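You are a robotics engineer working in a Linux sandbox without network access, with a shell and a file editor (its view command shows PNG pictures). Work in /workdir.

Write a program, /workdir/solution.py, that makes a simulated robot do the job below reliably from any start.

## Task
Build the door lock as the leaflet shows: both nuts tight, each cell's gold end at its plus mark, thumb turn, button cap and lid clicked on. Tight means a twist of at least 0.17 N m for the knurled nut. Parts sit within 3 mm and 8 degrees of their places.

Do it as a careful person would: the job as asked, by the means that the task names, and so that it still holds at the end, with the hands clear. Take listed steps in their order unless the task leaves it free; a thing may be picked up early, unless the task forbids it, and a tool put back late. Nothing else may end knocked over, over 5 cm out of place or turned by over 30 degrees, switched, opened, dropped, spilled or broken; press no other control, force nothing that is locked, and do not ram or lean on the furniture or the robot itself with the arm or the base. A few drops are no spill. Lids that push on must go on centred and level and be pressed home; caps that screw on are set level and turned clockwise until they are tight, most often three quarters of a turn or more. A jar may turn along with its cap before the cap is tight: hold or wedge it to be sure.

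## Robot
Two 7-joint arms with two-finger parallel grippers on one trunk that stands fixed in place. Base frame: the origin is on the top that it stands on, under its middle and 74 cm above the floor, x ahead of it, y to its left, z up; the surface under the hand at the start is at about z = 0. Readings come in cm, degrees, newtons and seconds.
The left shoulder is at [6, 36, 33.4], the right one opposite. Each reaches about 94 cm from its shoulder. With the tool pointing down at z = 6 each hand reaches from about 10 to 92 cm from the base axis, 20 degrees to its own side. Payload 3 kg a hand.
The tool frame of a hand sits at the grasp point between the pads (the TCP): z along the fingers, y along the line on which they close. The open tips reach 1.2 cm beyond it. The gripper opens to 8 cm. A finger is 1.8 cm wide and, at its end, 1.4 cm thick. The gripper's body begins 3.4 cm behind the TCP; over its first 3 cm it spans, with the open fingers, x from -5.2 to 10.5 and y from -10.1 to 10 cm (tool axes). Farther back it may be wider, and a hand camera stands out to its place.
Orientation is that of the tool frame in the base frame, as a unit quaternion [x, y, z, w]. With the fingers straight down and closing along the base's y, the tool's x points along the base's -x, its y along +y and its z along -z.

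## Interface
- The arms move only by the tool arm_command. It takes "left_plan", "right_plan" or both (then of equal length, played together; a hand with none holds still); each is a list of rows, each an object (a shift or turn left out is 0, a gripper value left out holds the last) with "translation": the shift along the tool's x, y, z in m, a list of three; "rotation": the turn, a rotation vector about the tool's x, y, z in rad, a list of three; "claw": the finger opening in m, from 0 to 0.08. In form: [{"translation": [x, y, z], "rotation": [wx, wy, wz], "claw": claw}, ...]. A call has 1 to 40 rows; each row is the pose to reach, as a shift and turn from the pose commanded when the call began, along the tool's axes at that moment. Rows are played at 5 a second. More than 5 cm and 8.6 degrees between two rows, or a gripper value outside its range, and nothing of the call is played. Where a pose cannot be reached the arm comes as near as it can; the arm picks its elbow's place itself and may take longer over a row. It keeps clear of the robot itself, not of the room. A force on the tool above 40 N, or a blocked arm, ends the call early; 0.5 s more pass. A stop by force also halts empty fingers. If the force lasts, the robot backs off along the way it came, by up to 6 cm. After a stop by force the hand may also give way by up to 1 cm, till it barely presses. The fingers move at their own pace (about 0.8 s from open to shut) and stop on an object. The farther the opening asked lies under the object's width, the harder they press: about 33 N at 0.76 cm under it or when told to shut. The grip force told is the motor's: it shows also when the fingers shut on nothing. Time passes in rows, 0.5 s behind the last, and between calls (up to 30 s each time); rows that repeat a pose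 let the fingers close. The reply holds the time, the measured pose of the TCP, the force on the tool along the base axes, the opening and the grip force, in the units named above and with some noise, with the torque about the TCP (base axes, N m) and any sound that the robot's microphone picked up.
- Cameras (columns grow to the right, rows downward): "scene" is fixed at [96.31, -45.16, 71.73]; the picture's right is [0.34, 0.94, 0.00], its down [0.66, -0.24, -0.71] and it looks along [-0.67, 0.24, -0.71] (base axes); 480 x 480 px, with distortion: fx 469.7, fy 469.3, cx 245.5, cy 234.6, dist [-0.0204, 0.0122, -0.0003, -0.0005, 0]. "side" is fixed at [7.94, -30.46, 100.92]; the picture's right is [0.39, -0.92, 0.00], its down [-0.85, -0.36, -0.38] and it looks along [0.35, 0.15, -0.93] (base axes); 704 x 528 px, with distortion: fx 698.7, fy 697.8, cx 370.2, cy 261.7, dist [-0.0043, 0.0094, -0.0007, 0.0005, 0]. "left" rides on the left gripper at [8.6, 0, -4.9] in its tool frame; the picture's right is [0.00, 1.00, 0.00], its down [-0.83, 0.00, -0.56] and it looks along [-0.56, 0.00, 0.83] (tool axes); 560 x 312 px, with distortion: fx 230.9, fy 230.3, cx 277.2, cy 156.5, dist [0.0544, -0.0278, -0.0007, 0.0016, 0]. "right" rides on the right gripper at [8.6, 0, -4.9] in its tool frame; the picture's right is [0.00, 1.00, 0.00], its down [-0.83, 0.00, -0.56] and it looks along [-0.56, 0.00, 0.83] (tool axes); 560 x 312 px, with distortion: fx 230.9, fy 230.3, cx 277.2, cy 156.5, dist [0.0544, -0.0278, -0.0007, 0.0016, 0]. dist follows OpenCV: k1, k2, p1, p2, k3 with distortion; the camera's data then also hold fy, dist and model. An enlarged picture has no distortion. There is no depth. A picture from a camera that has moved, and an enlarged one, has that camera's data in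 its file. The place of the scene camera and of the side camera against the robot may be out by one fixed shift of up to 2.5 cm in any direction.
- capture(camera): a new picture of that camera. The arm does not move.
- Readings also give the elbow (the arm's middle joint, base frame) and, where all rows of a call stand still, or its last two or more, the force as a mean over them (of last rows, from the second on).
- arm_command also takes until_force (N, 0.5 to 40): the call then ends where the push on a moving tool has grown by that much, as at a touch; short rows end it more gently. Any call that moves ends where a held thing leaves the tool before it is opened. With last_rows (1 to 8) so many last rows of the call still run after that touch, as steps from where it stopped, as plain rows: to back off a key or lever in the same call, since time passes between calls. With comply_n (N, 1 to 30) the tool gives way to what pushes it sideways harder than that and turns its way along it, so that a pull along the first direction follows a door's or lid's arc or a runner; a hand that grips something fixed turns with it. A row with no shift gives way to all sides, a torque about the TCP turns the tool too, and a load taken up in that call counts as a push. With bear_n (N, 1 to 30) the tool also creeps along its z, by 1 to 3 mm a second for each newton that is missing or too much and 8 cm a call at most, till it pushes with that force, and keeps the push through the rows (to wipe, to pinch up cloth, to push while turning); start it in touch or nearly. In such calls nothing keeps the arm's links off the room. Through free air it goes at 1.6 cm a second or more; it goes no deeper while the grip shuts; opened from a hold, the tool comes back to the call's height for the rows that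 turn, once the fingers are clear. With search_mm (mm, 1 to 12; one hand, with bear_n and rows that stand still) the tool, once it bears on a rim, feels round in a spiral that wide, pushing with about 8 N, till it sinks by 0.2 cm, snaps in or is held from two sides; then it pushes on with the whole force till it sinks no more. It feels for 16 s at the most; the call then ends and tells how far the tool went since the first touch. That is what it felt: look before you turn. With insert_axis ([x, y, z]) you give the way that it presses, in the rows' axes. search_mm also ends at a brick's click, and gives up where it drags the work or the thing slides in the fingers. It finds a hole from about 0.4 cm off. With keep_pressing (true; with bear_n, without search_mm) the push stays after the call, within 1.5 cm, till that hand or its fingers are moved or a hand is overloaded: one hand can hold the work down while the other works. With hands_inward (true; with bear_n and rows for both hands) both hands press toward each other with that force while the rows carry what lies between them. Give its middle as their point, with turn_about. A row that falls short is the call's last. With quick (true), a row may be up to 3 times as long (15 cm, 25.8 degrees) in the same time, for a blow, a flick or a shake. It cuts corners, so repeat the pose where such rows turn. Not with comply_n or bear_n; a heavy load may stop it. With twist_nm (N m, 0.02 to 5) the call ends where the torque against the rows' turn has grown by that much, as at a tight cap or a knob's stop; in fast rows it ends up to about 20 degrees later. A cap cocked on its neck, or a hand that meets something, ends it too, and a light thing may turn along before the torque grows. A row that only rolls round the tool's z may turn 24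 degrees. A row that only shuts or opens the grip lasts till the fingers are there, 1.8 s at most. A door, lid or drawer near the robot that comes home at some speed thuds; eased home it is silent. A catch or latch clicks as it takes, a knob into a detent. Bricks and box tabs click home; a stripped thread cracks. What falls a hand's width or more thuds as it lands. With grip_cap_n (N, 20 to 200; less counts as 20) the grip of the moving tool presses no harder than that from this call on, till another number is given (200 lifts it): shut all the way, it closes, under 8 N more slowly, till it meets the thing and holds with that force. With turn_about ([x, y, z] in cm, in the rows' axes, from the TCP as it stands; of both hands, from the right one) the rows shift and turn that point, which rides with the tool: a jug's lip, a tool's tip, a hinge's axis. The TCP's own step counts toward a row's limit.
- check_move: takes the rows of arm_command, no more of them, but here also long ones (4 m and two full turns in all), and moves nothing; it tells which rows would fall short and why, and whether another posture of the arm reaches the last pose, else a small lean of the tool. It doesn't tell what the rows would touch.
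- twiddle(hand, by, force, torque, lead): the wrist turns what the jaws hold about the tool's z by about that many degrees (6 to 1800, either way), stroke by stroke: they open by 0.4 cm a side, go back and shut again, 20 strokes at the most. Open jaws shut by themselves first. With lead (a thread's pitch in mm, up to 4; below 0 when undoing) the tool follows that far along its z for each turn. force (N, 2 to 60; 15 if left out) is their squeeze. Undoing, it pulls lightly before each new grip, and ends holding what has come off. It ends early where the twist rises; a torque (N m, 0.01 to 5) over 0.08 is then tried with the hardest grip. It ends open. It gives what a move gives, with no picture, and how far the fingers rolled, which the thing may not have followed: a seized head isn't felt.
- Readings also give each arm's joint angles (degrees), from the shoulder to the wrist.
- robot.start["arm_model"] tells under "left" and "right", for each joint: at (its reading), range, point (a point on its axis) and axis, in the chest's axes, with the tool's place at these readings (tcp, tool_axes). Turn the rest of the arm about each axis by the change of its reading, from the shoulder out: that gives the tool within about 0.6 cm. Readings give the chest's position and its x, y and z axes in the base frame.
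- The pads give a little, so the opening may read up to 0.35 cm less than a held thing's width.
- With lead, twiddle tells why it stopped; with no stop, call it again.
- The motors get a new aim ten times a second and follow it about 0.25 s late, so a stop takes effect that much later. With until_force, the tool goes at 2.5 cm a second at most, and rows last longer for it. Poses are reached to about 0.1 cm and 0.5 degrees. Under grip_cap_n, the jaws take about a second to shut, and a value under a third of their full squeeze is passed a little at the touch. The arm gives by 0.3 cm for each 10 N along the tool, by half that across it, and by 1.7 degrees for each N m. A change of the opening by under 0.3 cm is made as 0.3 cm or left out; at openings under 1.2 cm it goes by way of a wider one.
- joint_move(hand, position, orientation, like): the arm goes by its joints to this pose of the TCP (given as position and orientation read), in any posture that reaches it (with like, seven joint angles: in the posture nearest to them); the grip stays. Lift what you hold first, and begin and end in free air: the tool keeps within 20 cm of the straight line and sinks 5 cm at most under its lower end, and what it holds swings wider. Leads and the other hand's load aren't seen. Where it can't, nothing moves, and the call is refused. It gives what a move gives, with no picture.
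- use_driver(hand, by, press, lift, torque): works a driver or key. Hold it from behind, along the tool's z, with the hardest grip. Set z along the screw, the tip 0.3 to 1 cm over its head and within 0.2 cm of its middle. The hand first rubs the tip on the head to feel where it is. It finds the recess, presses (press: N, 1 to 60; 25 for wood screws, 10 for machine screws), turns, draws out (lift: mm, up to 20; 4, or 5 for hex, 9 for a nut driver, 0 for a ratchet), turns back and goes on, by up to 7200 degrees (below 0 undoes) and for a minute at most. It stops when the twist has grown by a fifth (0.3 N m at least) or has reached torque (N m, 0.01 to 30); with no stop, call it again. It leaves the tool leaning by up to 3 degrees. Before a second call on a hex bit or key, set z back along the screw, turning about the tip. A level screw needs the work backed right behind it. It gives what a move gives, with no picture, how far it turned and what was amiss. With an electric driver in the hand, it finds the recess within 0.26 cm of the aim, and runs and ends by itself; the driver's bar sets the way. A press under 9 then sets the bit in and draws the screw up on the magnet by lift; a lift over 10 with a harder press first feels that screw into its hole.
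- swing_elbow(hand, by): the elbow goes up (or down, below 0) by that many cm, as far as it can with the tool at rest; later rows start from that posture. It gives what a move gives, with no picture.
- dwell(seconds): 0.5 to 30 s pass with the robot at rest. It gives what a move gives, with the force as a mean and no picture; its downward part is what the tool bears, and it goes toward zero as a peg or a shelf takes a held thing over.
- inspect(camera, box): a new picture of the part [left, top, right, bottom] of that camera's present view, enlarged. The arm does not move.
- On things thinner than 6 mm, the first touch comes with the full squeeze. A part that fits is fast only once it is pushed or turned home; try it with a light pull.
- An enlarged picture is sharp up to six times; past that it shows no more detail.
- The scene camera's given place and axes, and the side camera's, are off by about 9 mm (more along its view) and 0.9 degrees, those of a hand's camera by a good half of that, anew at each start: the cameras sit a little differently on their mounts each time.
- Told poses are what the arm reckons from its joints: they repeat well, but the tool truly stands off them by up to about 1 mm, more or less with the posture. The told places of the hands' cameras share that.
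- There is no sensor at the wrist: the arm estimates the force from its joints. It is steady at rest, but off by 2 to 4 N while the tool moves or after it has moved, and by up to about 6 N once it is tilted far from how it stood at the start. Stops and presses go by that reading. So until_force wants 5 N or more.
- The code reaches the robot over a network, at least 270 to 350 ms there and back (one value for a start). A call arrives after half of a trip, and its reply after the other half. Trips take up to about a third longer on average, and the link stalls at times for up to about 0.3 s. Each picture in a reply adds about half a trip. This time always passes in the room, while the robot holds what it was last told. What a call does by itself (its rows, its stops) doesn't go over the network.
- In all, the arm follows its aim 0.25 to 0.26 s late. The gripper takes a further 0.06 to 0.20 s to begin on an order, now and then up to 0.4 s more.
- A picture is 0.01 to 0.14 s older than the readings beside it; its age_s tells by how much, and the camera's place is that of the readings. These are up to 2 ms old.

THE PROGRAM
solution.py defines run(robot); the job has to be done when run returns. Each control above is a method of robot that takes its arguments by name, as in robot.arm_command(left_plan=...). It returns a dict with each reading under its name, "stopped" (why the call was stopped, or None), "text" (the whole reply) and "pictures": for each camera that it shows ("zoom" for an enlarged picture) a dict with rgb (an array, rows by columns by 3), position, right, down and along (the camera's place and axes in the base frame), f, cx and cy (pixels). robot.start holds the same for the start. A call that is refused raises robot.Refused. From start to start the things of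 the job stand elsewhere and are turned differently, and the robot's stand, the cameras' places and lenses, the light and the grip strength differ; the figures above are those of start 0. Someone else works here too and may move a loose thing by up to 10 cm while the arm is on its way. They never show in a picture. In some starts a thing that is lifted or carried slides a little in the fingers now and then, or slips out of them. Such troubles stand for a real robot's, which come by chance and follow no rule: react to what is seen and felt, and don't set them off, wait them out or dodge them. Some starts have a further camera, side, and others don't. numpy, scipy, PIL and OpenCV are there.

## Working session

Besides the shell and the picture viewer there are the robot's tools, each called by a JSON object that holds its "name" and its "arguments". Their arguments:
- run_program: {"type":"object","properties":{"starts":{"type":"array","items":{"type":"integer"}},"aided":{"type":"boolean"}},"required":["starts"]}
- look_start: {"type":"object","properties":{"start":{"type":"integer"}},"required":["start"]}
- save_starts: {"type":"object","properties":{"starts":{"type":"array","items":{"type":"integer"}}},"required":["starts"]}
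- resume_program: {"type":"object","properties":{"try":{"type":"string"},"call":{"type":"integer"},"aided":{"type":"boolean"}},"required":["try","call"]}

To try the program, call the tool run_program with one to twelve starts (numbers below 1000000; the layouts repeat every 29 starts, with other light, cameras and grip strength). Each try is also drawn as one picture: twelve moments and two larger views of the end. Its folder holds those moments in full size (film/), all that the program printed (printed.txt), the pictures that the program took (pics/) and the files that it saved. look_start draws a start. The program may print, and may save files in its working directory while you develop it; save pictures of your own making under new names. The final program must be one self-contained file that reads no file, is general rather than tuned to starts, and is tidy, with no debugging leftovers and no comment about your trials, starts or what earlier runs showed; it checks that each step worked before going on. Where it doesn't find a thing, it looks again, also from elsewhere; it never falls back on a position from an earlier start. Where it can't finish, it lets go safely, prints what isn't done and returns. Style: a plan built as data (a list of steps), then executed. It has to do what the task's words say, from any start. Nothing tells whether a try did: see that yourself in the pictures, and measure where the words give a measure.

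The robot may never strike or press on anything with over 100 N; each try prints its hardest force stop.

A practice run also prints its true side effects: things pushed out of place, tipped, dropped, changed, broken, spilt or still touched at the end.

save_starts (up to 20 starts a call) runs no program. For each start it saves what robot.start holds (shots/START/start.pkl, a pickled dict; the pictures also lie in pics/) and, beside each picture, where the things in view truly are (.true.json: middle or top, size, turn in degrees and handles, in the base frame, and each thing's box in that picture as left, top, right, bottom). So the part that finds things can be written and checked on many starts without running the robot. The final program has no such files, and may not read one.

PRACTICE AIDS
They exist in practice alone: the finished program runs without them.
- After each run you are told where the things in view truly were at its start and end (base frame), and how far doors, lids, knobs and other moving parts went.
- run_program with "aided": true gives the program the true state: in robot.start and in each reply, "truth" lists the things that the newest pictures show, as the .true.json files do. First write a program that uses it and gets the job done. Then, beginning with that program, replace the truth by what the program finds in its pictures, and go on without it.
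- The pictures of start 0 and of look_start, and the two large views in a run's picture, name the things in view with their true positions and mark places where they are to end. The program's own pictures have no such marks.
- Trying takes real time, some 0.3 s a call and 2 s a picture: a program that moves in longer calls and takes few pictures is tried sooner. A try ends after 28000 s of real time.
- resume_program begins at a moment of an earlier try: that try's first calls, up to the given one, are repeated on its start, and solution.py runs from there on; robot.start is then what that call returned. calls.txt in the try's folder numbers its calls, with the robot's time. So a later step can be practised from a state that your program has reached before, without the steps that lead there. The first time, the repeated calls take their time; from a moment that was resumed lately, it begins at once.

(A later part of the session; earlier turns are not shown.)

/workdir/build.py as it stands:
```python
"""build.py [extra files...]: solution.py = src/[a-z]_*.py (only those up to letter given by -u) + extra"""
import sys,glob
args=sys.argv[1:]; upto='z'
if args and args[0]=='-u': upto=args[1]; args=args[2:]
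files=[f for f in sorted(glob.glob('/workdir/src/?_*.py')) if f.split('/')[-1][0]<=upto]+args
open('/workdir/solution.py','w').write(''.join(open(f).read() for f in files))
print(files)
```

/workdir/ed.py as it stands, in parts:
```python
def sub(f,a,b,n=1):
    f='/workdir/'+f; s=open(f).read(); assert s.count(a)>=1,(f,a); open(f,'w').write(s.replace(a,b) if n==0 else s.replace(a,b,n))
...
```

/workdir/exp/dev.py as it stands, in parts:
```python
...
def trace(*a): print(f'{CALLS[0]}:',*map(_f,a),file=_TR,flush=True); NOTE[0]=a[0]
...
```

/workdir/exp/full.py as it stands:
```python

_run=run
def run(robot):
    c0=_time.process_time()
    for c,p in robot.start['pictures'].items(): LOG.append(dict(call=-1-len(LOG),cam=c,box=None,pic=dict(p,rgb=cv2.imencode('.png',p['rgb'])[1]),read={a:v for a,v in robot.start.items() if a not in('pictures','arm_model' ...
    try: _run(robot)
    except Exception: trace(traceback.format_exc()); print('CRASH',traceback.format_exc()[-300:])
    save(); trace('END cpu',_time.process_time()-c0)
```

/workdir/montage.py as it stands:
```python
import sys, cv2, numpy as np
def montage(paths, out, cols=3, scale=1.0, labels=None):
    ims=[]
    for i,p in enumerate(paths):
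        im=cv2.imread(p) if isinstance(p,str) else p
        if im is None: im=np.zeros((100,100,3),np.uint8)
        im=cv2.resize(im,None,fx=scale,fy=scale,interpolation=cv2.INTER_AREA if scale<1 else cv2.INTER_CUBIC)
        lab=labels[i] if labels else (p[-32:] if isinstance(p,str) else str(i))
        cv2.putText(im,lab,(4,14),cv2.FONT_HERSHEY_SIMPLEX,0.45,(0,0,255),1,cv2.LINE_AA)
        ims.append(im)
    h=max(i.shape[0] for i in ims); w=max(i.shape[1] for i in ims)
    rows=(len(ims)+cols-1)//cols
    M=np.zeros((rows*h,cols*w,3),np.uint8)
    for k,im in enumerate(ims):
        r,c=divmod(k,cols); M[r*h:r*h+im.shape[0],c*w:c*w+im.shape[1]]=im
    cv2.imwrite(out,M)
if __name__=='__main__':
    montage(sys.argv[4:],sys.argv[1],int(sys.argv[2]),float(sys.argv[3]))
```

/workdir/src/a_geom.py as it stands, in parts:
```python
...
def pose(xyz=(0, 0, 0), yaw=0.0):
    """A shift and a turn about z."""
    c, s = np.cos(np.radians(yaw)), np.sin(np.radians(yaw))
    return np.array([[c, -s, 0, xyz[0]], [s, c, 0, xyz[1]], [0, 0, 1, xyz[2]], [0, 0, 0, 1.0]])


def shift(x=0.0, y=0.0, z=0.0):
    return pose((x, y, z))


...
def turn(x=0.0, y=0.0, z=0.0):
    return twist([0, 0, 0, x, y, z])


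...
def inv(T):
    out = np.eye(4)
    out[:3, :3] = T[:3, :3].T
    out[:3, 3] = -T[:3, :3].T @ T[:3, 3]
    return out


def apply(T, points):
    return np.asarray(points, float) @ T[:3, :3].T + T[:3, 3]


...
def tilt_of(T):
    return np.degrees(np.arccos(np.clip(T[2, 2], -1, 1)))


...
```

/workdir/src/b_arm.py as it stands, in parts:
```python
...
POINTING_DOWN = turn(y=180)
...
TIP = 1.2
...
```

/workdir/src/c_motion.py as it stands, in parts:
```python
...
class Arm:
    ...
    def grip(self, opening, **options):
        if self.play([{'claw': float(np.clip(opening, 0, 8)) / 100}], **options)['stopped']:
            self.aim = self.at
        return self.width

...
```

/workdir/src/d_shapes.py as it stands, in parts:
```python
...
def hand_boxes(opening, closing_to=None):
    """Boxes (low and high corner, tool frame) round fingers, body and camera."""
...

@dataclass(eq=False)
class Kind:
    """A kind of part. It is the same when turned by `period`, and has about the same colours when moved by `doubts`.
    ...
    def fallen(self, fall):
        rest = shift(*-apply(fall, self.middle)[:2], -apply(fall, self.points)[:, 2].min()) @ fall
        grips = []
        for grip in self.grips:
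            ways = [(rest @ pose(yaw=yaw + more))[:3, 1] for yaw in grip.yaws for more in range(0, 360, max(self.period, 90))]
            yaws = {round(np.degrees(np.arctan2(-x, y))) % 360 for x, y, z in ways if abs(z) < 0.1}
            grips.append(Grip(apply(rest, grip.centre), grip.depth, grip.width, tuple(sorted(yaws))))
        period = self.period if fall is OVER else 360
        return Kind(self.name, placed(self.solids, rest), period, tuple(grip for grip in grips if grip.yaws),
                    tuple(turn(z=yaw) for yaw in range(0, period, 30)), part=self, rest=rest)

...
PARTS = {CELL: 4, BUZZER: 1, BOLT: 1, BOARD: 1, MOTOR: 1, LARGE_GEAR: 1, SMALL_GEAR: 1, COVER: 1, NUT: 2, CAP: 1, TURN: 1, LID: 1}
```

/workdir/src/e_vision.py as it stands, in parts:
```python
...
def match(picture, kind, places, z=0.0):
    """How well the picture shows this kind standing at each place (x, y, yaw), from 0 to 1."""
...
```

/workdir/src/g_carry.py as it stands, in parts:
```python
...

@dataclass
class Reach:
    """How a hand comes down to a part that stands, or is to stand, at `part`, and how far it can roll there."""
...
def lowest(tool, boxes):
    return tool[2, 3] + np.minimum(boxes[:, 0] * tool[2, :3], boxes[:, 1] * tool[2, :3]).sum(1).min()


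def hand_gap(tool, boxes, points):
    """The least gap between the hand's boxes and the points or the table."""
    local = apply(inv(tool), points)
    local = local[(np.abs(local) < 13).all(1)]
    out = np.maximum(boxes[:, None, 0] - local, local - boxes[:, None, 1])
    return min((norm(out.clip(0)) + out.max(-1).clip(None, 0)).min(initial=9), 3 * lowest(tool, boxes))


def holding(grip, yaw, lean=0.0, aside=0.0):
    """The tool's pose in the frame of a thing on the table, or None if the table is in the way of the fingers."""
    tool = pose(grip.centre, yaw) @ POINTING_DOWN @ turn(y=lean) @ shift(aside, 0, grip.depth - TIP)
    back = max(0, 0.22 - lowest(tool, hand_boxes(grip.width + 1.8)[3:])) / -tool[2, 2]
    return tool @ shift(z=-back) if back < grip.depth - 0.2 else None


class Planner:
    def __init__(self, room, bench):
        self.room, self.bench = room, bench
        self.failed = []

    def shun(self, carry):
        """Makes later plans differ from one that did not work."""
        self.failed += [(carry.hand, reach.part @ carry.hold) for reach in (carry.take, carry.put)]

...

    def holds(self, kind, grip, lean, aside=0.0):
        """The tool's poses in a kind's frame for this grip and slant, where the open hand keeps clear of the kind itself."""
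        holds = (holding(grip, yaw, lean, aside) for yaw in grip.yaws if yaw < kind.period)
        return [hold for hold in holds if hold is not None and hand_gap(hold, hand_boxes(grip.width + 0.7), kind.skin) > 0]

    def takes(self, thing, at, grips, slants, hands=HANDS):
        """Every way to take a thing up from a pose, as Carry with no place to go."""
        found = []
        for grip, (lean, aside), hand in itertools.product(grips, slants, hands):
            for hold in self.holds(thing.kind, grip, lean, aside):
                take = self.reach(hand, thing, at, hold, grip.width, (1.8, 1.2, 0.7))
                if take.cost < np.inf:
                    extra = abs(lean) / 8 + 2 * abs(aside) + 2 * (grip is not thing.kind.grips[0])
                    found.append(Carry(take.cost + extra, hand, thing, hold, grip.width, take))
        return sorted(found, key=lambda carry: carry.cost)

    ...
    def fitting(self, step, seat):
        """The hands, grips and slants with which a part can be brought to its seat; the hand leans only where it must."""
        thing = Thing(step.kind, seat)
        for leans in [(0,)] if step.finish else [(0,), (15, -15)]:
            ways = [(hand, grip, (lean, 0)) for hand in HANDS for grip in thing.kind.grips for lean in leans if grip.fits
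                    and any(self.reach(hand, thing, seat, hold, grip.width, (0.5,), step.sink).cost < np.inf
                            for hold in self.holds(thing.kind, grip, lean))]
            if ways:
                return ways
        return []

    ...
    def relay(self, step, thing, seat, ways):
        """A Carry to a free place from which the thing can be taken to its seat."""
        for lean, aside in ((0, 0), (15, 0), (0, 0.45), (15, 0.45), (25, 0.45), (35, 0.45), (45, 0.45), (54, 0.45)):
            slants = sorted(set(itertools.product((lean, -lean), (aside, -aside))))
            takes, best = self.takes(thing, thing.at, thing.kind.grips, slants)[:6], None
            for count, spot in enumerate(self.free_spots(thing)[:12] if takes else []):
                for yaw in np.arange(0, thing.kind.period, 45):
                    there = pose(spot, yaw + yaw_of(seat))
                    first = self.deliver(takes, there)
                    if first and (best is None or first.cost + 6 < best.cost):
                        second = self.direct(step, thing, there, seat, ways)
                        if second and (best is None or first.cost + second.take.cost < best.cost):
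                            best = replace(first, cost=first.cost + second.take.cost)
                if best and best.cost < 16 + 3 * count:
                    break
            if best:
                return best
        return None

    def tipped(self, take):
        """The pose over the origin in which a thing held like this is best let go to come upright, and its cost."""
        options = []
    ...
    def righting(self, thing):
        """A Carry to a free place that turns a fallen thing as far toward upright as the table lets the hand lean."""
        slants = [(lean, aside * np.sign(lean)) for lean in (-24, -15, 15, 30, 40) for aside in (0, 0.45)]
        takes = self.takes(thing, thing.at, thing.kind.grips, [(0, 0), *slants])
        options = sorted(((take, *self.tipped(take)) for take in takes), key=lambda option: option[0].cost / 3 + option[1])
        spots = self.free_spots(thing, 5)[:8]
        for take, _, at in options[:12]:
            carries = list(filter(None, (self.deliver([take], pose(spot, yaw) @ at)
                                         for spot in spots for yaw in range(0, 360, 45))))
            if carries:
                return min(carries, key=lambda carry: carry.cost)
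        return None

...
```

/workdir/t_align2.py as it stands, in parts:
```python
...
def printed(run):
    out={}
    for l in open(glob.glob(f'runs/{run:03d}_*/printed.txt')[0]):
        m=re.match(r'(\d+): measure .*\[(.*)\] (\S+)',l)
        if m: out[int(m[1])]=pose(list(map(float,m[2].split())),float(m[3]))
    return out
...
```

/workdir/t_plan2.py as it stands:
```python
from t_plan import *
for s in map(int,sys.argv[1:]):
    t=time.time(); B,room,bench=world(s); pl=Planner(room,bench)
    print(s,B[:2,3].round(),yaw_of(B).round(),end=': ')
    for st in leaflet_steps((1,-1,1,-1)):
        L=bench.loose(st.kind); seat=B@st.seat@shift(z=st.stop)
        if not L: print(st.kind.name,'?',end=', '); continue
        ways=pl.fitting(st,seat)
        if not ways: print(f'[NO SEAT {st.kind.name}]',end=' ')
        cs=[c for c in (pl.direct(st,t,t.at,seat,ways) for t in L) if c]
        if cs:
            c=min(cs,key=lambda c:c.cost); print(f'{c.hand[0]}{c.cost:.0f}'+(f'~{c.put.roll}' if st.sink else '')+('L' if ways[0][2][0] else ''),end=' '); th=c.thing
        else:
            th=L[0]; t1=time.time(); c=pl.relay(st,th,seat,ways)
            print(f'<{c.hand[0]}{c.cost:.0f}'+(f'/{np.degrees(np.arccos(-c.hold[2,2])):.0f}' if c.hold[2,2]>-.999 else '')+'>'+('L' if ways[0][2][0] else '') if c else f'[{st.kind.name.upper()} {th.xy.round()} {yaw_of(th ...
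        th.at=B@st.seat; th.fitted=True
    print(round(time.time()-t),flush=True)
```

```bash
cd /workdir && python - <<'E'
from ed import *
span('src/g_carry.py','def holding(','class Planner','''def holding(grip, yaw, lean=0.0, back=0.0):
    """The tool's pose in the frame of a thing on the table: leant, set back, and raised till the tips clear the table."""
    tool = pose(grip.centre, yaw) @ shift(back) @ POINTING_DOWN @ turn(y=lean) @ shift(z=grip.depth - TIP)
    return shift(z=max(0, 0.22 - lowest(tool, hand_boxes(grip.width + 1.8)[3:]))) @ tool


@cache
def holds(kind, grip, lean, back):
    """The tool's poses for a grip and slant in which the pads still meet the full width, and the hand meets nothing else."""
    def span(tool):
        x, y, z = apply(inv(tool), kind.skin).T
        between_pads = y[(np.abs(x) < 0.8) & (z < TIP - 0.2)]
        return np.ptp(between_pads) if len(between_pads) else 0

    tools = {yaw: holding(grip, yaw, lean, back) for yaw in grip.yaws if yaw < kind.period}
    return [tool for yaw, tool in tools.items() if span(tool) > max(span(holding(grip, yaw)) - 0.05, grip.width - 0.4)
            and hand_gap(tool, hand_boxes(grip.width + 0.7), kind.skin) > 0]


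SLANTS = ((0, 0), (15, 0), (0, 0.45), (15, 0.45), (25, 0), (25, 0.6), (35, 0), (35, 0.5), (25, 1.2), (45, 0), (45, 0.5),
          (53, 0), (53, 0.5))


''')
span('src/g_carry.py','    def holds(self','    def takes(','')
sub('src/g_carry.py',"for grip, (lean, aside), hand in","for grip, (lean, back), hand in")
sub('src/g_carry.py',"self.holds(thing.kind, grip, lean, aside)","holds(thing.kind, grip, lean, back)")
sub('src/g_carry.py',"2 * abs(aside) + 2","2 * abs(back) + 2")
sub('src/g_carry.py',"self.holds(thing.kind, grip, lean))","holds(thing.kind, grip, lean, 0))")
span('src/g_carry.py','        for lean, aside in ((0, 0)','            for count, spot in','''        found = []
        for lean, back in SLANTS:
            found += self.takes(thing, thing.at, thing.kind.grips, sorted({(lean, back), (-lean, -back)}))
            takes, best = sorted(found, key=lambda carry: carry.cost)[:6], None
            if takes and takes[0].cost > 11 + lean / 5 and (lean, back) != SLANTS[-1]:
                continue
''')
sub('src/g_carry.py',"""            if best:
                return best
        return None

    def tipped""","""            if best:
                return best
            found = [take for take in found if take not in takes]
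        return None

    def tipped""")
sub('src/g_carry.py',"[(lean, aside * np.sign(lean)) for lean in (-24, -15, 15, 30, 40) for aside in (0, 0.45)]","[(lean, back * np.sign(lean)) for lean in (-24, -15, 15, 30, 40) for back in (0, -0.4)]")
sub('src/g_carry.py',"@dataclass\nclass Carry","@dataclass(eq=False)\nclass Carry")
sub('src/d_shapes.py',"@dataclass\nclass Grip","@dataclass(eq=False)\nclass Grip")
E
cat > t_y.py <<'E'
from lib import *
for p in PARTS:
    for k in p.lies:
        print(k.name,round(tilt_of(k.rest)),' | '.join(f'{g.width}:'+''.join(str(len(holds(k,g,s*l,s*b))) for l,b in SLANTS for s in ((1,-1) if 0<l<30 else (1,))) for g in k.grips))
E
python t_y.py
```

```text
cell 0 5.0:222211220020002020 | 1.4:222222222222222222 | 1.4:222222222222222222 | 1.4:222222222222222222 | 1.4:222222222222112222
cell 90 1.4:222222222222002222 | 1.4:222222222222002222 | 1.4:222222222222002222 | 1.4:222222222222002222
buzzer 0 1.4:111111111111001110 | 1.4:111111111111001111 | 1.4:111111111111001111
buzzer 90 1.4:222222221121002121 | 1.4:222222222222002222 | 1.4:222222222222002122
buzzer 180 1.4:111111111111001110 | 1.4:111111111111001111 | 1.4:111111111111001111
bolt 0 2.0:222222222222222222 | 6.4:222222222222222222 | 2.0:222222222222222222 | 2.0:222222222222222222
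bolt 90 6.4:222222222222112222
bolt 90 2.0:222222222222112222 | 2.0:000000001112112222 | 2.0:222222222222222222
bolt 90 2.0:222222222222112222 | 2.0:222222222222112222 | 2.0:000000000001002222
board 0 1.4:222222222222112222 | 1.9:211222111111111111 | 3.6:000000000000000000 | 5.0:000000000000000000
board 180 1.4:000000000000000000 | 1.9:000000000000000000 | 3.6:222222222222222222 | 5.0:222222222222222222
board 145 1.9:000000000000000000 | 5.0:222222222222112222
board 123 1.9:000000000000000000 | 5.0:222222222222112222
motor 0 1.8:222222222222222222 | 5.0:222222222222002222 | 1.8:222222222222222222
motor 90 5.0:222222222222002222
motor 90 5.0:222222222222002222
motor 180 1.8:222222222222222222 | 5.0:222222222222002222 | 1.8:222222222222222222
motor 90 1.8:222222222222112222 | 1.8:222222222222112222
large gear 0 1.7:111111000000000000 | 3.1:100100000000000000
large gear 90 1.7:000000000000000000 | 3.1:222222222222002222
large gear 128 1.7:000000000000000000 | 3.1:222222222222002121
large gear 180 1.7:000000000000000000 | 3.1:111111111111001111
small gear 0 1.3:111111001101000100 | 2.1:100100000000000000
small gear 112 1.3:000000000000000000 | 2.1:222222222222002221
small gear 180 1.3:000000000000000000 | 2.1:111111111111001111
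cover 0 4.2:800811000000000000
nut 0 2.4:111111111111001010 | 2.4:111111111111001110
nut 90 2.4:222222222222002222 | 2.4:222222222222112222
nut 180 2.4:111111111110001010 | 2.4:111111111110001010
button cap 0 1.9:111111111111001010 | 1.9:111111111111001111
button cap 84 1.9:222222222222112221 | 1.9:222222222222222222
button cap 180 1.9:111111111111001110 | 1.9:111111111111001111
thumb turn 0 0.9:111111000000110000 | 3.4:111111111111001111 | 2.9:111100000000000000
thumb turn 122 3.4:222222222221002121
thumb turn 77 0.9:000000000000000000 | 2.9:222222222222002222
thumb turn 180 0.9:000000000000000000 | 3.4:111111111111001111 | 2.9:111111111111001111
lid 0 1.2:111100000000000000 | 3.4:111111000000000000 | 6.6:111111111111111111
lid 90 3.4:000000000000000000
lid 90 1.2:000000000000000000 | 6.6:200211112222222222
lid 160 3.4:000000000000000000
lid 180 1.2:000000000000000000 | 3.4:000000000000000000 | 6.6:111111111111111111
```

```bash
cd /workdir && python - <<'E'
from ed import *
span('src/g_carry.py','    tools = {yaw: holding','SLANTS','''    found = []
    for yaw in (yaw for yaw in grip.yaws if yaw < kind.period):
        tools = (shift(z=up) @ holding(grip, yaw, lean, back) for up in np.arange(0, 0.8, 0.1))
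        tool = next((tool for tool in tools if hand_gap(tool, hand_boxes(grip.width + 0.7), kind.skin) > 0.1), None)
        if tool is not None and span(tool) > max(span(holding(grip, yaw)) - 0.05, grip.width - 0.4):
            found.append(tool)
    return found


''')
sub('src/d_shapes.py',"if abs(z) < 0.1}","if abs(z) < 0.4}")
E
python t_y.py | grep -E "gear|cover|turn|lid|board"; cat > t_x.py <<'E'
from lib import *
for k in PARTS:
    for g in k.grips:
        if g.fits: print(k.name,[(h[2,3]-holding(g,0)[2,3]).round(2) for h in holds(k,g,0,0)])
E
python t_x.py
```

```text
board 0 1.4:222222222222222222 | 1.9:222222222222112222 | 3.6:000000000000000000 | 5.0:000000000000000000
board 180 1.4:000000000000000000 | 1.9:000000000000000000 | 3.6:222222222222222222 | 5.0:222222222222222222
board 145 1.9:000000000000000000 | 5.0:222222222222112222
board 123 1.9:000000000000000000 | 5.0:222222222222112222
large gear 0 1.7:111111111110001010 | 3.1:100100000000000000
large gear 90 1.7:000000000000000000 | 3.1:222222222222002222
large gear 128 1.7:000000000000000000 | 3.1:222222222222002121
large gear 180 1.7:000000000000000000 | 3.1:111111111111001111
small gear 0 1.3:111111111111001010 | 2.1:100100000000000000
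small gear 112 1.3:000000000000000000 | 2.1:222222222222002221
small gear 180 1.3:000000000000000000 | 2.1:111111111111001111
cover 0 4.2:888888888888118480
thumb turn 0 0.9:111111111111111111 | 3.4:111111111111001111 | 2.9:111100000000000000
thumb turn 122 3.4:222222222221002121
thumb turn 77 0.9:000000000000000000 | 2.9:222222222222002222
thumb turn 180 0.9:000000000000000000 | 3.4:111111111111001111 | 2.9:111111111111001111
lid 0 1.2:111111111111111111 | 3.4:111111110010001010 | 6.6:111111111111111111
lid 90 3.4:000000000000000000
lid 90 1.2:000000000000000000 | 6.6:222222222222222222
lid 160 1.2:000000000000000000 | 3.4:000000000000000000 | 6.6:222222222222220202
lid 180 1.2:000000000000000000 | 3.4:000000000000000000 | 6.6:111111111111111111
cell [np.float64(0.0), np.float64(0.0)]
buzzer [np.float64(0.0)]
bolt [np.float64(0.0), np.float64(0.0)]
bolt [np.float64(0.0), np.float64(0.0)]
board [np.float64(0.0), np.float64(0.0)]
motor [np.float64(0.0), np.float64(0.0)]
large gear [np.float64(0.0)]
small gear [np.float64(0.0)]
cover [np.float64(0.0), np.float64(0.0), np.float64(0.0), np.float64(0.0), np.float64(0.0), np.float64(0.0), np.float64(0.0), np.float64(0.0)]
nut [np.float64(0.0)]
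button cap [np.float64(0.0)]
thumb turn [np.float64(0.0)]
lid [np.float64(0.0)]
```

```bash
cd /workdir && (python t_plan2.py $(seq 0 2 28) > o1.txt 2>&1 & python t_plan2.py $(seq 1 2 27) > o2.txt 2>&1; wait); cat o1.txt o2.txt | sort -n
```

```text
0 [ 31. -16.] -45.0: l14 l17 l19 l20 l9 l14 l7 <r21/25> l10 r11 r11 r14~90 r6~150 <r7> l4 l9 19
1 [ 31. -24.] -90.0: l13 l13 l18 <l11> l10 <l11/15> l6 <r6> l8 l8 <r5> <r10/15> <r13> <r8> <r7> l4 18
2 [ 31. -24.] -90.0: l13 l13 l13 l15 <l23/35> <r12/15> l7 l7 l8 <r6> <r6> <r17/25> <r13> <r13/15> <r17/25> r13 38
3 [ 31. -16.] -45.0: l14 l16 <l12> <r15/15> r10 <l11> <l16/15> <l13> r12 l7 r9 l7~90 r6~150 l6 l8 l5 19
4 [ 31. -17.] -45.0: l16 <r10> <r11> <l15> <l12> <l13/15> l9 <r14/15> r12 l8 r10 l7~90 l6~150 l8 l7 l4 29
5 [ 35. -20.] -45.0: l15 l17 r21 <r17> l9 l13 l8 <l12> r9 l8 r6 r13~90 r6~150 l6 l7 l4 16
6 [ 31. -17.] -45.0: l14 l16 l20 r21 <l12> l18 <l16> l14 l7 r9 r9 l7~90 l5~150 l8 l4 l6 24
7 [ 31. -17.] -45.0: l15 l15 l19 r21 l9 l13 <r9> r9 l8 l7 r10 l7~90 r6~150 l8 <l12> l4 20
8 [40. 26.] -135.0: l14 l17 l17 <l11> r9 r13 l13 <r14/15> l9 l28 r6 r7~90 l6~150 r8 r8 r5 20
9 [ 26. -19.] -90.0: l14 l16 l17 <l10> l12 <l12/15> l6 <r14> l16 l8 <r6> <r17/35> <r13> <r41/45> <r12> l4 33
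10 [ 26. -19.] -90.0: l14 l15 l14 <l9> buzzer ?, <l19/15> <l13> l9 <r6> l6 <r6> l8~90 <r10/15> <r13> <r8> l4 14
11 [ 25. -19.] -90.0: l14 l16 l20 <l13> l10 <l16/15> l7 <l11> <r6> l8 <r6> <r20/45> <r12> l6 <r13/15> l4 22
12 [ 31. -16.] -45.0: l14 <r17/15> r20 <l12> <r12/15> l14 <r10> <l22/15> r12 r12 r10 l11~90 r7~150 l7 l5 l4 23
13 [ 31. -16.] -45.0: l14 l15 <l17/15> <l15/25> l8 l13 <l16/15> <r14> r12 l8 r10 r14~90 r6~150 l10 l5 l4 21
14 [ 31. -16.] -45.0: l13 l14 l19 r22 r10 <l13> <l18/15> <l16> l7 <l13/15> r9 r15~90 r7~150 l6 <r15/15> l4 19
15 [ 31. -16.] -45.0: r20 r22 <r17> <l13> l9 l19 l5 l11 r18 <l20/25> r9 r14~90 r6~150 l11 <l12> l5 19
16 [40. 26.] -135.0: l17 r19 <l13> <l10> r9 r13 l11 l10 l9 l11 l9 r7~90 r5~150 r7 <l13> r4 18
17 [ 31. -17.] -45.0: l13 l14 r23 <l12> <l11/15> r22 l8 <r14> l7 l10 r9 r14~90 r6~150 <r12/15> l5 l5 36
18 [40. 25.] -135.0: r14 r14 l14 <l14> <r11> r18 l11 l8 l10 r7 r5 r7~90 r5~150 r6 r5 r5 25
19 [ 31. -16.] -45.0: l22 <r11> <r15> <l9> l11 <r10> <r9> <r21/25> l7 l8 r9 r14~90 r6~150 l7 l25 l4 20
20 [ 31. -16.] -45.0: r21 r21 <r15> <l14> l9 l15 <l21/45> <r12/15> l6 <l8> r8 l7~90 r7~150 l6 l5 l5 28
21 [ 31. -16.] -45.0: l16 l17 r23 <r12> l9 r22 <r8> l10 l7 r9 r8 r15~90 r12~150 l6 l5 l9 16
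22 [ 26. -19.] -90.0: l14 l15 l17 l16 <r8> <l27/25> l6 l14 <l17/25> l8 <r7> l8~90 <r17/15> l7 <r8> l6 19
23 [ 31. -16.] -45.0: l14 l16 l16 <r23/25> l10 <l17> l10 r13 l7 l9 r10 r14~90 r13~150 l7 l6 l4 18
24 [ 31. -16.] -45.0: l13 l14 <l14> <r10> l12 <l15> <r10> l8 l8 r9 r9 l7~90 <r15/15> l6 l5 l6 18
25 [ 31. -16.] -45.0: l15 l16 l15 <l10> r11 <l11> <r8> l11 r12 l10 r10 r14~90 <l10/15> l8 l5 l4 18
26 [ 31. -16.] -45.0: l14 l24 <l10> <r13/15> l11 r22 <r15> <r14> l6 r9 r9 l7~90 r6~150 <r7> l10 l4 19
27 [ 31. -16.] -45.0: l14 l15 <r15/15> <r13> l9 r21 <r14> <l13> r12 l10 r10 r15~90 <l12/15> l6 l5 l4 17
28 [ 30. -24.] -90.0: l13 l13 l14 <l12> <r17/25> <l12> l5 l7 l6 l8 <r5> <r10/15> <r17/15> <l11/15> <r8> l4 25
```

```bash
cd /workdir && cat > summ.py <<'E'
import sys,glob,re,collections
for d in sorted(glob.glob(f'/workdir/runs/{int(sys.argv[1]):03d}_*')):
    try: T=open(d+'/trace.txt').read().splitlines()
    except FileNotFoundError: print(d,'no trace'); continue
    out=[]
    for l in T:
        m=re.match(r'(\d+): *(.*)',l)
        if not m: continue
        c,t=m.groups()
        if t.startswith('== '): w=re.match(r'== (.*) (direct|relay|righting) (\w)',t); out.append({'direct':'','relay':'>','righting':'^'}[w[2]]+w[1].replace('large ','L').replace('small ','S').replace('button ','').replace('thumb ','')+'@'+c*(w[2]=='righting'))
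        elif t.startswith('!! ') and 'can look there' not in t: out.append(f'[{c} {t[12:60]}]')
        elif t.startswith('DROPPED'): out.append(f'[{t[:90]}]')
        elif t.startswith('>>') and ('thud' in t or 'crack' in t or 'force' in t): out.append(f'[{c} {t[3:70]}]')
        elif t.startswith('screwed'): out.append('s'+t.split()[1][:-3])
        elif t.startswith(('END','Traceback')): out.append(f'{c}:{t[:14]}')
    print(d.split('/')[-1],' '.join(out).replace('@ ',' '),'|',open(d+'/printed.txt').read().strip().splitlines()[-1][:80],'\n')
E
python build.py exp/dev.py exp/full.py
```

```text
['/workdir/src/a_geom.py', '/workdir/src/b_arm.py', '/workdir/src/c_motion.py', '/workdir/src/d_shapes.py', '/workdir/src/e_vision.py', '/workdir/src/f_bench.py', '/workdir/src/g_carry.py', '/workdir/src/h_look.py', '/workdir/src/i_steps.py', '/workdir/src/j_work.py', 'exp/dev.py', 'exp/full.py']
```

{"name": "run_program", "arguments": {"starts": [9,22,19,2,0,1], "aided": true}}

```text
start 9: the program ran to its end; ended at 1060 s after 598 calls; force stops 1, the hardest at 40 N; side effects: none; picture: runs/025_start9/film.png
truly, at the start (base frame, cm): dead bolt middle [27.5, -40.6, 0.7], turned -133.0 degrees; round buzzer middle [13.1, -20.5, 0.7], turned -55.0 degrees; worm motor middle [15.5, 9.2, 0.9], turned 116.0 degrees; large gear middle [23.9, 9.0, 0.8], turned -119.0 degrees; small gear middle [36.5, 10.5, 0.8], turned -128.0 degrees; circuit board middle [51.1, 11.7, 0.8], turned 135.0 degrees; lock cover middle [41.7, -58.7, 2.3], turned 71.0 degrees; teal cell middle [22.8, -3.9, 0.7], turned -77.0 degrees; teal cell middle [35.9, 1.5, 0.7], turned -13.0 degrees; teal cell middle [47.1, -5.0, 0.7], turned 18.0 degrees; teal cell middle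 [35.5, -12.7, 0.7], turned 118.0 degrees; knurled nut middle [19.7, -46.7, 0.7], turned -59.0 degrees; knurled nut middle [37.3, -40.8, 0.7], turned 101.0 degrees; thumb turn middle [46.7, -36.1, 1.1], turned -53.0 degrees; red button cap middle [19.6, -35.3, 0.6], turned 76.0 degrees; battery lid middle [40.2, -26.2, 1.6], turned -136.0 degrees
truly, at the end (base frame, cm): dead bolt middle [31.4, 2.2, 0.7], turned 0.0 degrees; round buzzer middle [29.8, -25.6, 2.3], turned 32.0 degrees; worm motor middle [15.5, 9.2, 0.9], turned 116.0 degrees; large gear middle [23.9, 9.0, 0.8], turned -119.0 degrees; small gear middle [36.5, 10.5, 0.8], turned -128.0 degrees; circuit board middle [51.1, 11.7, 0.8], turned 135.0 degrees; lock cover middle [41.7, -58.7, 2.3], turned 71.0 degrees; teal cell middle [25.5, -13.4, 2.3], turned -90.0 degrees; teal cell middle [25.6, -9.9, 2.3], turned -90.0 degrees; teal cell middle [25.6, -11.6, 2.3], turned 90.0 degrees; teal cell middle [25.5, -15.2, 2.3], turned 90.0 degrees; knurled nut middle [19.7, -46.7, 0.7], turned -59.0 degrees; knurled nut middle [37.3, -40.8, 0.7], turned 101.0 degrees; thumb turn middle [46.7, -36.1, 1.1], turned -53.0 degrees; red button cap middle [19.6, -35.3, 0.6], turned 76.0 degrees; battery lid middle [40.2, -26.2, 1.6], turned -136.0 degrees
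Trouble with the bolt: the left hand did not get where it was sent.
Trouble with the bolt: the left hand did not get where it was sent.
Trouble with the bolt: the left hand did not get where it was sent.
Trouble with the bolt: the left hand did not get where it was sent.
Trouble with the bolt: the left hand did not get where it was sent.
Trouble with the bolt: the left hand did not get where it was sent.
Trouble with the bolt: the left hand did not get where it was sent.
Trouble with the bolt: the left hand did not get where it was sent.
Trouble with the bolt: the left hand did not get where it was sent.
Trouble with the bolt: the left hand did not get where it was sent.
Trouble with the bolt: the left hand did not get where it was sent.
Trouble with the bolt: the left hand did not get where it was sent.
Trouble with the bolt: the left hand did not get where it was sent.
Trouble with the bolt: the left hand did not get where it was sent.
Trouble with the bolt: the left hand did not get where it was sent.
Stopped: the bolt could not be fitted.
Not done: bolt, board, motor, large gear, small gear, cover, nut, nut, button cap, thumb turn, lid

start 22: the program ran to its end; ended at 349 s after 208 calls; force stops 0; side effects: none; picture: runs/025_start22/film.png
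truly, at the start (base frame, cm): dead bolt middle [4.7, -24.1, 0.7], turned -167.0 degrees; round buzzer middle [44.3, -38.3, 0.7], turned 130.0 degrees; worm motor middle [33.2, 17.1, 0.9], turned -162.0 degrees; large gear middle [16.3, -25.2, 0.8], turned 17.0 degrees; small gear middle [41.5, 16.1, 0.8], turned 8.0 degrees; circuit board middle [28.6, 3.5, 0.8], turned -10.0 degrees; lock cover middle [35.1, -55.0, 2.3], turned -94.0 degrees; teal cell middle [39.8, -2.0, 1.2], turned -93.0 degrees; teal cell middle [46.5, -5.6, 0.7], turned 11.0 degrees; teal cell middle [39.4, -9.6, 1.2], turned -93.0 degrees; teal cell middle [46.3, -12.7, 0.7], turned 9.0 degrees; knurled nut middle [36.4, -36.1, 0.7], turned -73.0 degrees; knurled nut middle [13.0, -57.7, 0.7], turned -46.0 degrees; thumb turn middle [42.4, -44.0, 1.1], turned 168.0 degrees; red button cap middle [39.6, -30.5, 0.6], turned 0.0 degrees; battery lid middle [43.5, -22.9, 1.6], turned -108.0 degrees
truly, at the end (base frame, cm): dead bolt middle [4.7, -24.1, 0.7], turned -167.0 degrees; round buzzer middle [29.8, -25.6, 2.3], turned 59.0 degrees; worm motor middle [33.2, 17.1, 0.9], turned -162.0 degrees; large gear middle [16.3, -25.2, 0.8], turned 17.0 degrees; small gear middle [41.5, 16.1, 0.8], turned 8.0 degrees; circuit board middle [28.6, 3.5, 0.8], turned -10.0 degrees; lock cover middle [35.1, -55.0, 2.3], turned -94.0 degrees; teal cell middle [25.5, -11.6, 2.3], turned 90.0 degrees; teal cell middle [25.6, -13.4, 2.3], turned -90.0 degrees; teal cell middle [25.6, -9.8, 2.3], turned -90.0 degrees; teal cell middle [25.4, -15.2, 2.3], turned 90.0 degrees; knurled nut middle [36.4, -36.1, 0.7], turned -73.0 degrees; knurled nut middle [13.0, -57.7, 0.7], turned -46.0 degrees; thumb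 turn middle [42.4, -44.0, 1.1], turned 168.0 degrees; red button cap middle [39.6, -30.5, 0.6], turned 0.0 degrees; battery lid middle [43.5, -22.9, 1.6], turned -108.0 degrees
Trouble with the cell: the left hand did not get where it was sent.
Trouble with the buzzer: the left hand did not get where it was sent.
Stopped: no hand can take the bolt.
Not done: bolt, board, motor, large gear, small gear, cover, nut, nut, button cap, thumb turn, lid

start 19: the program ran to its end; ended at 1798 s after 957 calls; force stops 0; side effects: none; picture: runs/025_start19/film.png
truly, at the start (base frame, cm): dead bolt middle [60.4, -17.7, 0.7], turned -33.0 degrees; round buzzer middle [56.1, -10.6, 0.7], turned 27.0 degrees; worm motor middle [10.5, 3.6, 0.9], turned 26.0 degrees; large gear middle [20.4, -20.1, 0.8], turned -82.0 degrees; small gear middle [33.0, 8.4, 0.8], turned 113.0 degrees; circuit board middle [13.9, 12.7, 0.8], turned 104.0 degrees; lock cover middle [70.6, -32.3, 2.3], turned -91.0 degrees; teal cell middle [30.8, 14.6, 0.7], turned -114.0 degrees; teal cell middle [18.2, 6.5, 0.7], turned 131.0 degrees; teal cell middle [29.7, 0.6, 1.2], turned -50.0 degrees; teal cell middle [32.1, -2.3, 1.2], turned -50.0 degrees; knurled nut middle [50.8, -35.5, 0.7], turned 23.0 degrees; knurled nut middle [47.7, -40.4, 0.7], turned 167.0 degrees; thumb turn middle [47.7, -21.8, 1.1], turned -148.0 degrees; red button cap middle [44.4, -26.6, 0.6], turned 51.0 degrees; battery lid middle [46.2, -6.2, 1.6], turned 16.0 degrees
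truly, at the end (base frame, cm): dead bolt middle [35.8, -24.2, 2.3], turned -45.0 degrees; round buzzer middle [39.2, -18.3, 2.3], turned 1.0 degrees; worm motor middle [35.1, -15.7, 2.5], turned -45.0 degrees; large gear middle [35.0, -18.8, 3.0], turned -87.0 degrees; small gear middle [37.6, -20.3, 3.0], turned 97.0 degrees; circuit board middle [30.0, -19.7, 3.0], turned -45.0 degrees; lock cover middle [34.3, -19.5, 3.9], turned -45.0 degrees; teal cell middle [25.0, -10.2, 2.3], turned -45.0 degrees; teal cell middle [27.5, -12.7, 2.3], turned -45.0 degrees; teal cell middle [26.2, -11.4, 2.3], turned 135.0 degrees; teal cell middle [28.7, -14.0, 2.3], turned 135.0 degrees; knurled nut middle [31.2, -15.6, 5.7], turned -160.0 degrees; knurled nut middle [40.7, -20.2, 5.7], turned -99.0 degrees; thumb turn middle [35.0, -18.7, 7.3], turned 136.0 degrees; red button cap middle [29.3, -19.5, 5.6], turned -103.0 degrees; battery lid middle [26.9, -12.0, 3.2], turned -45.0 degrees
Trouble with the cell: joint_move was refused: it found no way there; nothing moved.
Trouble with the buzzer: the left hand did not get where it was sent.
Trouble with the bolt: the right hand did not get where it was sent.
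Trouble with the nut: the right arm was stopped on its way.
The lock is built.

start 2: the program ran to its end; ended at 2504 s after 1324 calls; force stops 0; side effects: none; picture: runs/025_start2/film.png
truly, at the start (base frame, cm): dead bolt middle [21.8, -61.5, 0.7], turned -125.0 degrees; round buzzer middle [18.7, -31.4, 0.7], turned 175.0 degrees; worm motor middle [30.6, -2.1, 0.9], turned 19.0 degrees; large gear middle [59.3, 3.3, 0.8], turned -114.0 degrees; small gear middle [26.0, 11.9, 0.8], turned -86.0 degrees; circuit board middle [15.5, -11.0, 0.8], turned 27.0 degrees; lock cover middle [44.9, -53.8, 2.3], turned -138.0 degrees; teal cell middle [41.8, -7.0, 0.7], turned -175.0 degrees; teal cell middle [42.8, 3.1, 0.7], turned 175.0 degrees; teal cell middle [44.5, -14.0, 1.2], turned -90.0 degrees; teal cell middle [50.5, -11.1, 0.7], turned 17.0 degrees; knurled nut middle [25.0, -45.7, 0.7], turned 124.0 degrees; knurled nut middle [32.0, -54.8, 0.7], turned 45.0 degrees; thumb turn middle [30.9, -39.7, 1.1], turned -89.0 degrees; red button cap middle [37.6, -38.7, 0.6], turned 97.0 degrees; battery lid middle [45.9, -39.2, 1.6], turned -162.0 degrees
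truly, at the end (base frame, cm): dead bolt middle [28.1, -32.4, 2.3], turned -90.0 degrees; round buzzer middle [37.3, -27.4, 2.0], turned -4.0 degrees; worm motor middle [33.7, -25.9, 2.5], turned -90.0 degrees; large gear middle [31.5, -28.0, 3.0], turned -13.0 degrees; small gear middle [32.2, -30.9, 3.0], turned -106.0 degrees; circuit board middle [27.3, -25.1, 3.0], turned -90.0 degrees; lock cover middle [30.5, -28.2, 3.9], turned -90.0 degrees; teal cell middle [30.6, -20.2, 2.3], turned 90.0 degrees; teal cell middle [30.6, -14.8, 2.3], turned -90.0 degrees; teal cell middle [30.6, -16.6, 2.3], turned 90.0 degrees; teal cell middle [30.6, -18.4, 2.3], turned -90.0 degrees; knurled nut middle [33.8, -26.3, 6.0], turned 146.0 degrees; knurled nut middle [31.0, -23.1, 5.7], turned 25.0 degrees; thumb turn middle [30.9, -39.7, 1.1], turned -89.0 degrees; red button cap middle [37.6, -38.7, 0.6], turned 97.0 degrees; battery lid middle [45.9, -39.2, 1.6], turned -162.0 degrees
Trouble with the cell: it is not under the hand.
Trouble with the buzzer: the left hand did not get where it was sent.
Trouble with the buzzer: the fingers did not get it right.
Trouble with the buzzer: the left hand did not get where it was sent.
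Trouble with the buzzer: the left hand did not get where it was sent.
Trouble with the board: it does not lie as it did.
Trouble with the cover: it does not go into its seat.
Trouble with the nut: it is not in its seat.
Trouble with the nut: joint_move was refused: it found no way there; nothing moved.
Trouble with the nut: joint_move was refused: it found no way there; nothing moved.
Trouble with the nut: joint_move was refused: it found no way there; nothing moved.
Trouble with the nut: joint_move was refused: it found no way there; nothing moved.
Trouble with the nut: joint_move was refused: it found no way there; nothing moved.
Trouble with the nut: joint_move was refused: it found no way there; nothing moved.
Stopped: the nut is not to be found.
Not done: nut, button cap, thumb turn, lid

start 0: the program ran to its end; ended at 1427 s after 789 calls; force stops 0; side effects: none; picture: runs/025_start0/film.png
truly, at the start (base frame, cm): dead bolt middle [28.7, -31.3, 0.7], turned -139.0 degrees; round buzzer middle [45.9, -28.9, 0.7], turned -72.0 degrees; worm motor middle [10.7, 4.1, 0.9], turned -37.0 degrees; large gear middle [14.5, -2.9, 0.8], turned -180.0 degrees; small gear middle [14.2, 10.2, 0.8], turned 46.0 degrees; circuit board middle [12.3, -10.2, 0.8], turned -30.0 degrees; lock cover middle [49.5, -51.3, 2.3], turned -156.0 degrees; teal cell middle [32.4, 13.5, 0.7], turned -160.0 degrees; teal cell middle [38.0, 8.2, 0.7], turned -147.0 degrees; teal cell middle [45.6, 0.3, 0.7], turned 60.0 degrees; teal cell middle [36.4, -1.3, 1.2], turned -53.0 degrees; knurled nut middle [51.1, -37.2, 0.7], turned 109.0 degrees; knurled nut middle [65.9, -31.8, 0.7], turned 31.0 degrees; thumb turn middle [49.8, -24.8, 1.1], turned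 134.0 degrees; red button cap middle [52.4, -29.4, 0.6], turned 50.0 degrees; battery lid middle [43.4, -10.4, 1.6], turned -41.0 degrees
truly, at the end (base frame, cm): dead bolt middle [35.7, -24.2, 2.3], turned -45.0 degrees; round buzzer middle [39.1, -18.3, 2.3], turned -72.0 degrees; worm motor middle [35.1, -15.7, 2.5], turned -45.0 degrees; large gear middle [35.1, -18.7, 3.0], turned -160.0 degrees; small gear middle [37.5, -20.2, 3.0], turned -144.0 degrees; circuit board middle [30.0, -19.7, 3.0], turned -45.0 degrees; lock cover middle [34.4, -19.4, 3.9], turned -45.0 degrees; teal cell middle [28.7, -14.0, 2.3], turned 135.0 degrees; teal cell middle [27.5, -12.6, 2.3], turned -45.0 degrees; teal cell middle [26.3, -11.4, 2.3], turned 135.0 degrees; teal cell middle [25.0, -10.2, 2.3], turned -45.0 degrees; knurled nut middle [40.7, -20.2, 5.7], turned -98.0 degrees; knurled nut middle [31.2, -15.6, 5.7], turned 18.0 degrees; thumb turn middle [35.0, -18.7, 7.3], turned -45.0 degrees; red button cap middle [29.4, -19.5, 5.6], turned -165.0 degrees; battery lid middle [26.9, -12.0, 3.2], turned 135.0 degrees
Trouble with the motor: it does not go into its seat.
Trouble with the button cap: the right arm was stopped on its way.
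The lock is built.

start 1: the program ran to its end; ended at 2167 s after 1118 calls; force stops 1, the hardest at 95 N; side effects: none; picture: runs/025_start1/film.png
truly, at the start (base frame, cm): dead bolt middle [31.1, -42.2, 0.7], turned -89.0 degrees; round buzzer middle [39.6, -33.0, 0.7], turned 2.0 degrees; worm motor middle [27.3, 12.5, 0.9], turned 42.0 degrees; large gear middle [20.4, 3.7, 0.8], turned 124.0 degrees; small gear middle [39.6, -9.5, 0.8], turned 177.0 degrees; circuit board middle [38.7, 2.7, 0.8], turned 80.0 degrees; lock cover middle [54.1, -60.4, 2.3], turned 11.0 degrees; teal cell middle [28.4, -3.9, 0.7], turned 77.0 degrees; teal cell middle [37.2, -4.5, 0.7], turned -136.0 degrees; teal cell middle [51.6, -13.3, 0.7], turned 99.0 degrees; teal cell middle [44.5, -17.8, 1.2], turned -90.0 degrees; knurled nut middle [33.0, -50.2, 0.7], turned 138.0 degrees; knurled nut middle [26.9, -62.4, 0.7], turned 78.0 degrees; thumb turn middle [40.0, -55.2, 1.1], turned -4.0 degrees; red button cap middle [43.9, -36.3, 0.6], turned 168.0 degrees; battery lid middle [47.0, -28.1, 1.6], turned -129.0 degrees
truly, at the end (base frame, cm): dead bolt middle [28.2, -32.5, 2.3], turned -90.0 degrees; round buzzer middle [34.8, -30.6, 2.3], turned -40.0 degrees; worm motor middle [33.7, -25.9, 2.5], turned -89.0 degrees; large gear middle [31.5, -28.0, 3.0], turned 3.0 degrees; small gear middle [32.2, -30.9, 3.0], turned 147.0 degrees; circuit board middle [27.3, -25.1, 3.0], turned -90.0 degrees; lock cover middle [30.5, -28.1, 3.9], turned -90.0 degrees; teal cell middle [30.6, -16.7, 2.3], turned 90.0 degrees; teal cell middle [30.6, -20.3, 2.3], turned 90.0 degrees; teal cell middle [30.6, -18.5, 2.3], turned -90.0 degrees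; teal cell middle [30.6, -14.8, 2.3], turned -90.0 degrees; knurled nut middle [31.0, -23.1, 5.7], turned 109.0 degrees; knurled nut middle [34.5, -33.1, 5.7], turned -65.0 degrees; thumb turn middle [31.5, -28.0, 7.3], turned 90.0 degrees; red button cap middle [26.9, -24.6, 5.6], turned 66.0 degrees; battery lid middle [30.5, -17.5, 3.2], turned -90.0 degrees
Trouble with the cell: it is not under the hand.
Trouble with the cell: the hand met something.
Trouble with the buzzer: the left hand did not get where it was sent.
Trouble with the buzzer: the left hand did not get where it was sent.
Trouble with the bolt: the left hand did not get where it was sent.
Trouble with the cover: the right hand did not get where it was sent.
Trouble with the nut: it is not in its seat.
Trouble with the nut: it does not lie as it did.
Trouble with the nut: it does not lie as it did.
Trouble with the nut: it does not lie as it did.
Trouble with the nut: it does not lie as it did.
Trouble with the nut: it does not lie as it did.
Trouble with the nut: it does not lie as it did.
Trouble with the nut: joint_move was refused: it found no way there; nothing moved.
Trouble with the nut: it does not lie as it did.
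Trouble with the nut: it does not lie as it did.
The lock is built.
```

```bash
cd /workdir && python summ.py 25 | cut -c1-1500
```

```text
025_start0 cell cell cell cell buzzer bolt board >motor motor [347 it does not go into its seat] motor Lgear Sgear cover nut s2160 nut s2219 >cap [713 joint_move thud stopped (right hand): the held thing left the tool;] [713 the right arm was stopped on its way] [DROPPED button cap [52.56 -16.38 12.32] [([52.5, -16.5, 0.0], 0)]] cap [742 arm_command snap stopped in row 24 (left hand): the force on the to] turn [763 arm_command snap stopped in row 25 (left hand): the force on the to] lid [785 arm_command snap stopped in row 23 (left hand): the force on the to] 789:END cpu 54.53 | The lock is built. 

025_start1 cell cell [103 it is not under the hand] cell >cell cell >cell [180 the hand met something] [DROPPED cell [48.47 9.19 7.07] [([30.6, -16.7, 1.6], 79), ([48.0, 9.3, 0.1], 28), ([30.6, ] cell buzzer [227 arm_command None stopped in row 2 (left hand): the force on the too] [227 the left hand did not get where it was sent] [228 the left hand did not get where it was sent] >bolt [242 the left hand did not get where it was sent] [DROPPED bolt [30.99 -39.26 10.17] [([30.6, -41.6, 0.0], 0)]] >bolt bolt board >motor motor Lgear Sgear >cover [462 the right hand did not get where it was sent] [DROPPED cover [53.75 -59.52 12.23] [([53.9, -60.4, 0.0], 0)]] >cover cover >nut nut s2163 >nut nut s149 [752 it is not in its seat] ^nut@756 ^nut@783 [793 it does not lie as it did] ^nut@793 [803 it does not lie as it did] ^nut@803 [814 it does not lie as it did] ^nut@814 [821 it does not lie as it did] ^nut@821 [827 it does not lie as it did] ^nut@827 [836 it does not lie as it did] ^nut@836 [841 joint_move was refused: it found no way there; n]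 ^nut@840 [852 it does not lie as it did] ^nut@852 [859 it does not lie as it did] ^nut@859 nut s2180 >cap cap [1032 arm_command snap stopped in row 24 (left hand): the force on the to] >turn turn [1090 arm_command snap stopped in row 26 (left hand): the force on the to] lid [1113 arm_command snap stopped in row 23 (left hand): the force on the to] 1117:END cpu 114.88 | The lock is built. 

025_start19 [4 the leaflet is not in view] [118 joint_move was refused: it found no way there; n] [118 joint_move was refused: it found no way there; n] cell >cell cell cell [244 joint_move was refused: it found no way there; n] [246 joint_move was refused: it found no way there; n] cell >cell cell buzzer [350 the left hand did not get where it was sent] >bolt [367 the right hand did not get where it was sent] [370 it has slipped] bolt >board board >motor motor Lgear Sgear cover nut s2266 nut [772 joint_move thud stopped (right hand): the held thing left the tool;] [772 the right arm was stopped on its way] [DROPPED nut [46.36 -32.26 12.68] [([31.2, -15.6, 5.0], 0), ([46.8, -33.2, 0.1], 0)]] nut s2231 cap [898 arm_command snap stopped in row 23 (left hand): the force on the to] turn [919 arm_command snap stopped in row 27 (left hand): the force on the to] lid [949 arm_command snap stopped in row 24 (left hand): the force on the to] 953:END cpu 80.69 | The lock is built. 

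025_start2 cell cell cell >cell [156 it is not under the hand] cell >buzzer [194 the left hand did not get where it was sent] >buzzer [205 the fingers did not get it right] >buzzer [213 the left hand did not get where it was sent] >buzzer buzzer [269 the left hand did not get where it was sent] >bolt bolt board [328 it does not lie as it did] board motor >Lgear Lgear >Sgear Sgear >cover cover [583 it does not go into its seat] cover >nut nut s89 [676 it is not in its seat] [803 no free way for the right arm] >nut [811 joint_move was refused: it found no way there; n] >nut [811 joint_move was refused: it found no way there; n] >nut [811 joint_move was refused: it found no way there; n] >nut [811 joint_move was refused: it found no way there; n] >nut [811 joint_move was refused: it found no way there; n] >nut [811 joint_move was refused: it found no way there; n] >nut nut s2080 [1193 no free way for the right arm] [1310 no free way for the right arm] 1318:END cpu 299.27 | Not done: nut, button cap, thumb turn, lid 

025_start22 cell cell cell cell [145 the left hand did not get where it was sent] >buzzer buzzer [197 the left hand did not get where it was sent] 208:END cpu 26.44 | Not done: bolt, board, motor, large gear, small gear, cover, nut, nut, button ca 

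025_start9 cell [119 arm_command None stopped in row 21 (left hand): the force on the to] cell cell >cell cell buzzer >bolt bolt [252 the left hand did not get where it was sent] bolt [276 the left hand did not get where it was sent] bolt [300 the left hand did not get where it was sent] bolt [324 the left hand did not get where it was sent] bolt [348 the left hand did not get where it was sent] bolt [372 the left hand did not get where it was sent] bolt [396 the left hand did not get where it was sent] bolt [420 the left hand did not get where it was sent] bolt [444 the left hand did not get where it was sent] bolt [468 the left hand did not get where it was sent] bolt [492 the left hand did not get where it was sent] bolt [516 the left hand did not get where it was sent] bolt [540 the left hand did not get where it was sent] bolt [564 the left hand did not get where it was sent] bolt [588 the left hand did not get where it was sent] 598:END cpu 85.59 | Not done: bolt, board, motor, large gear, small gear, cover, nut, nut, button ca 
```

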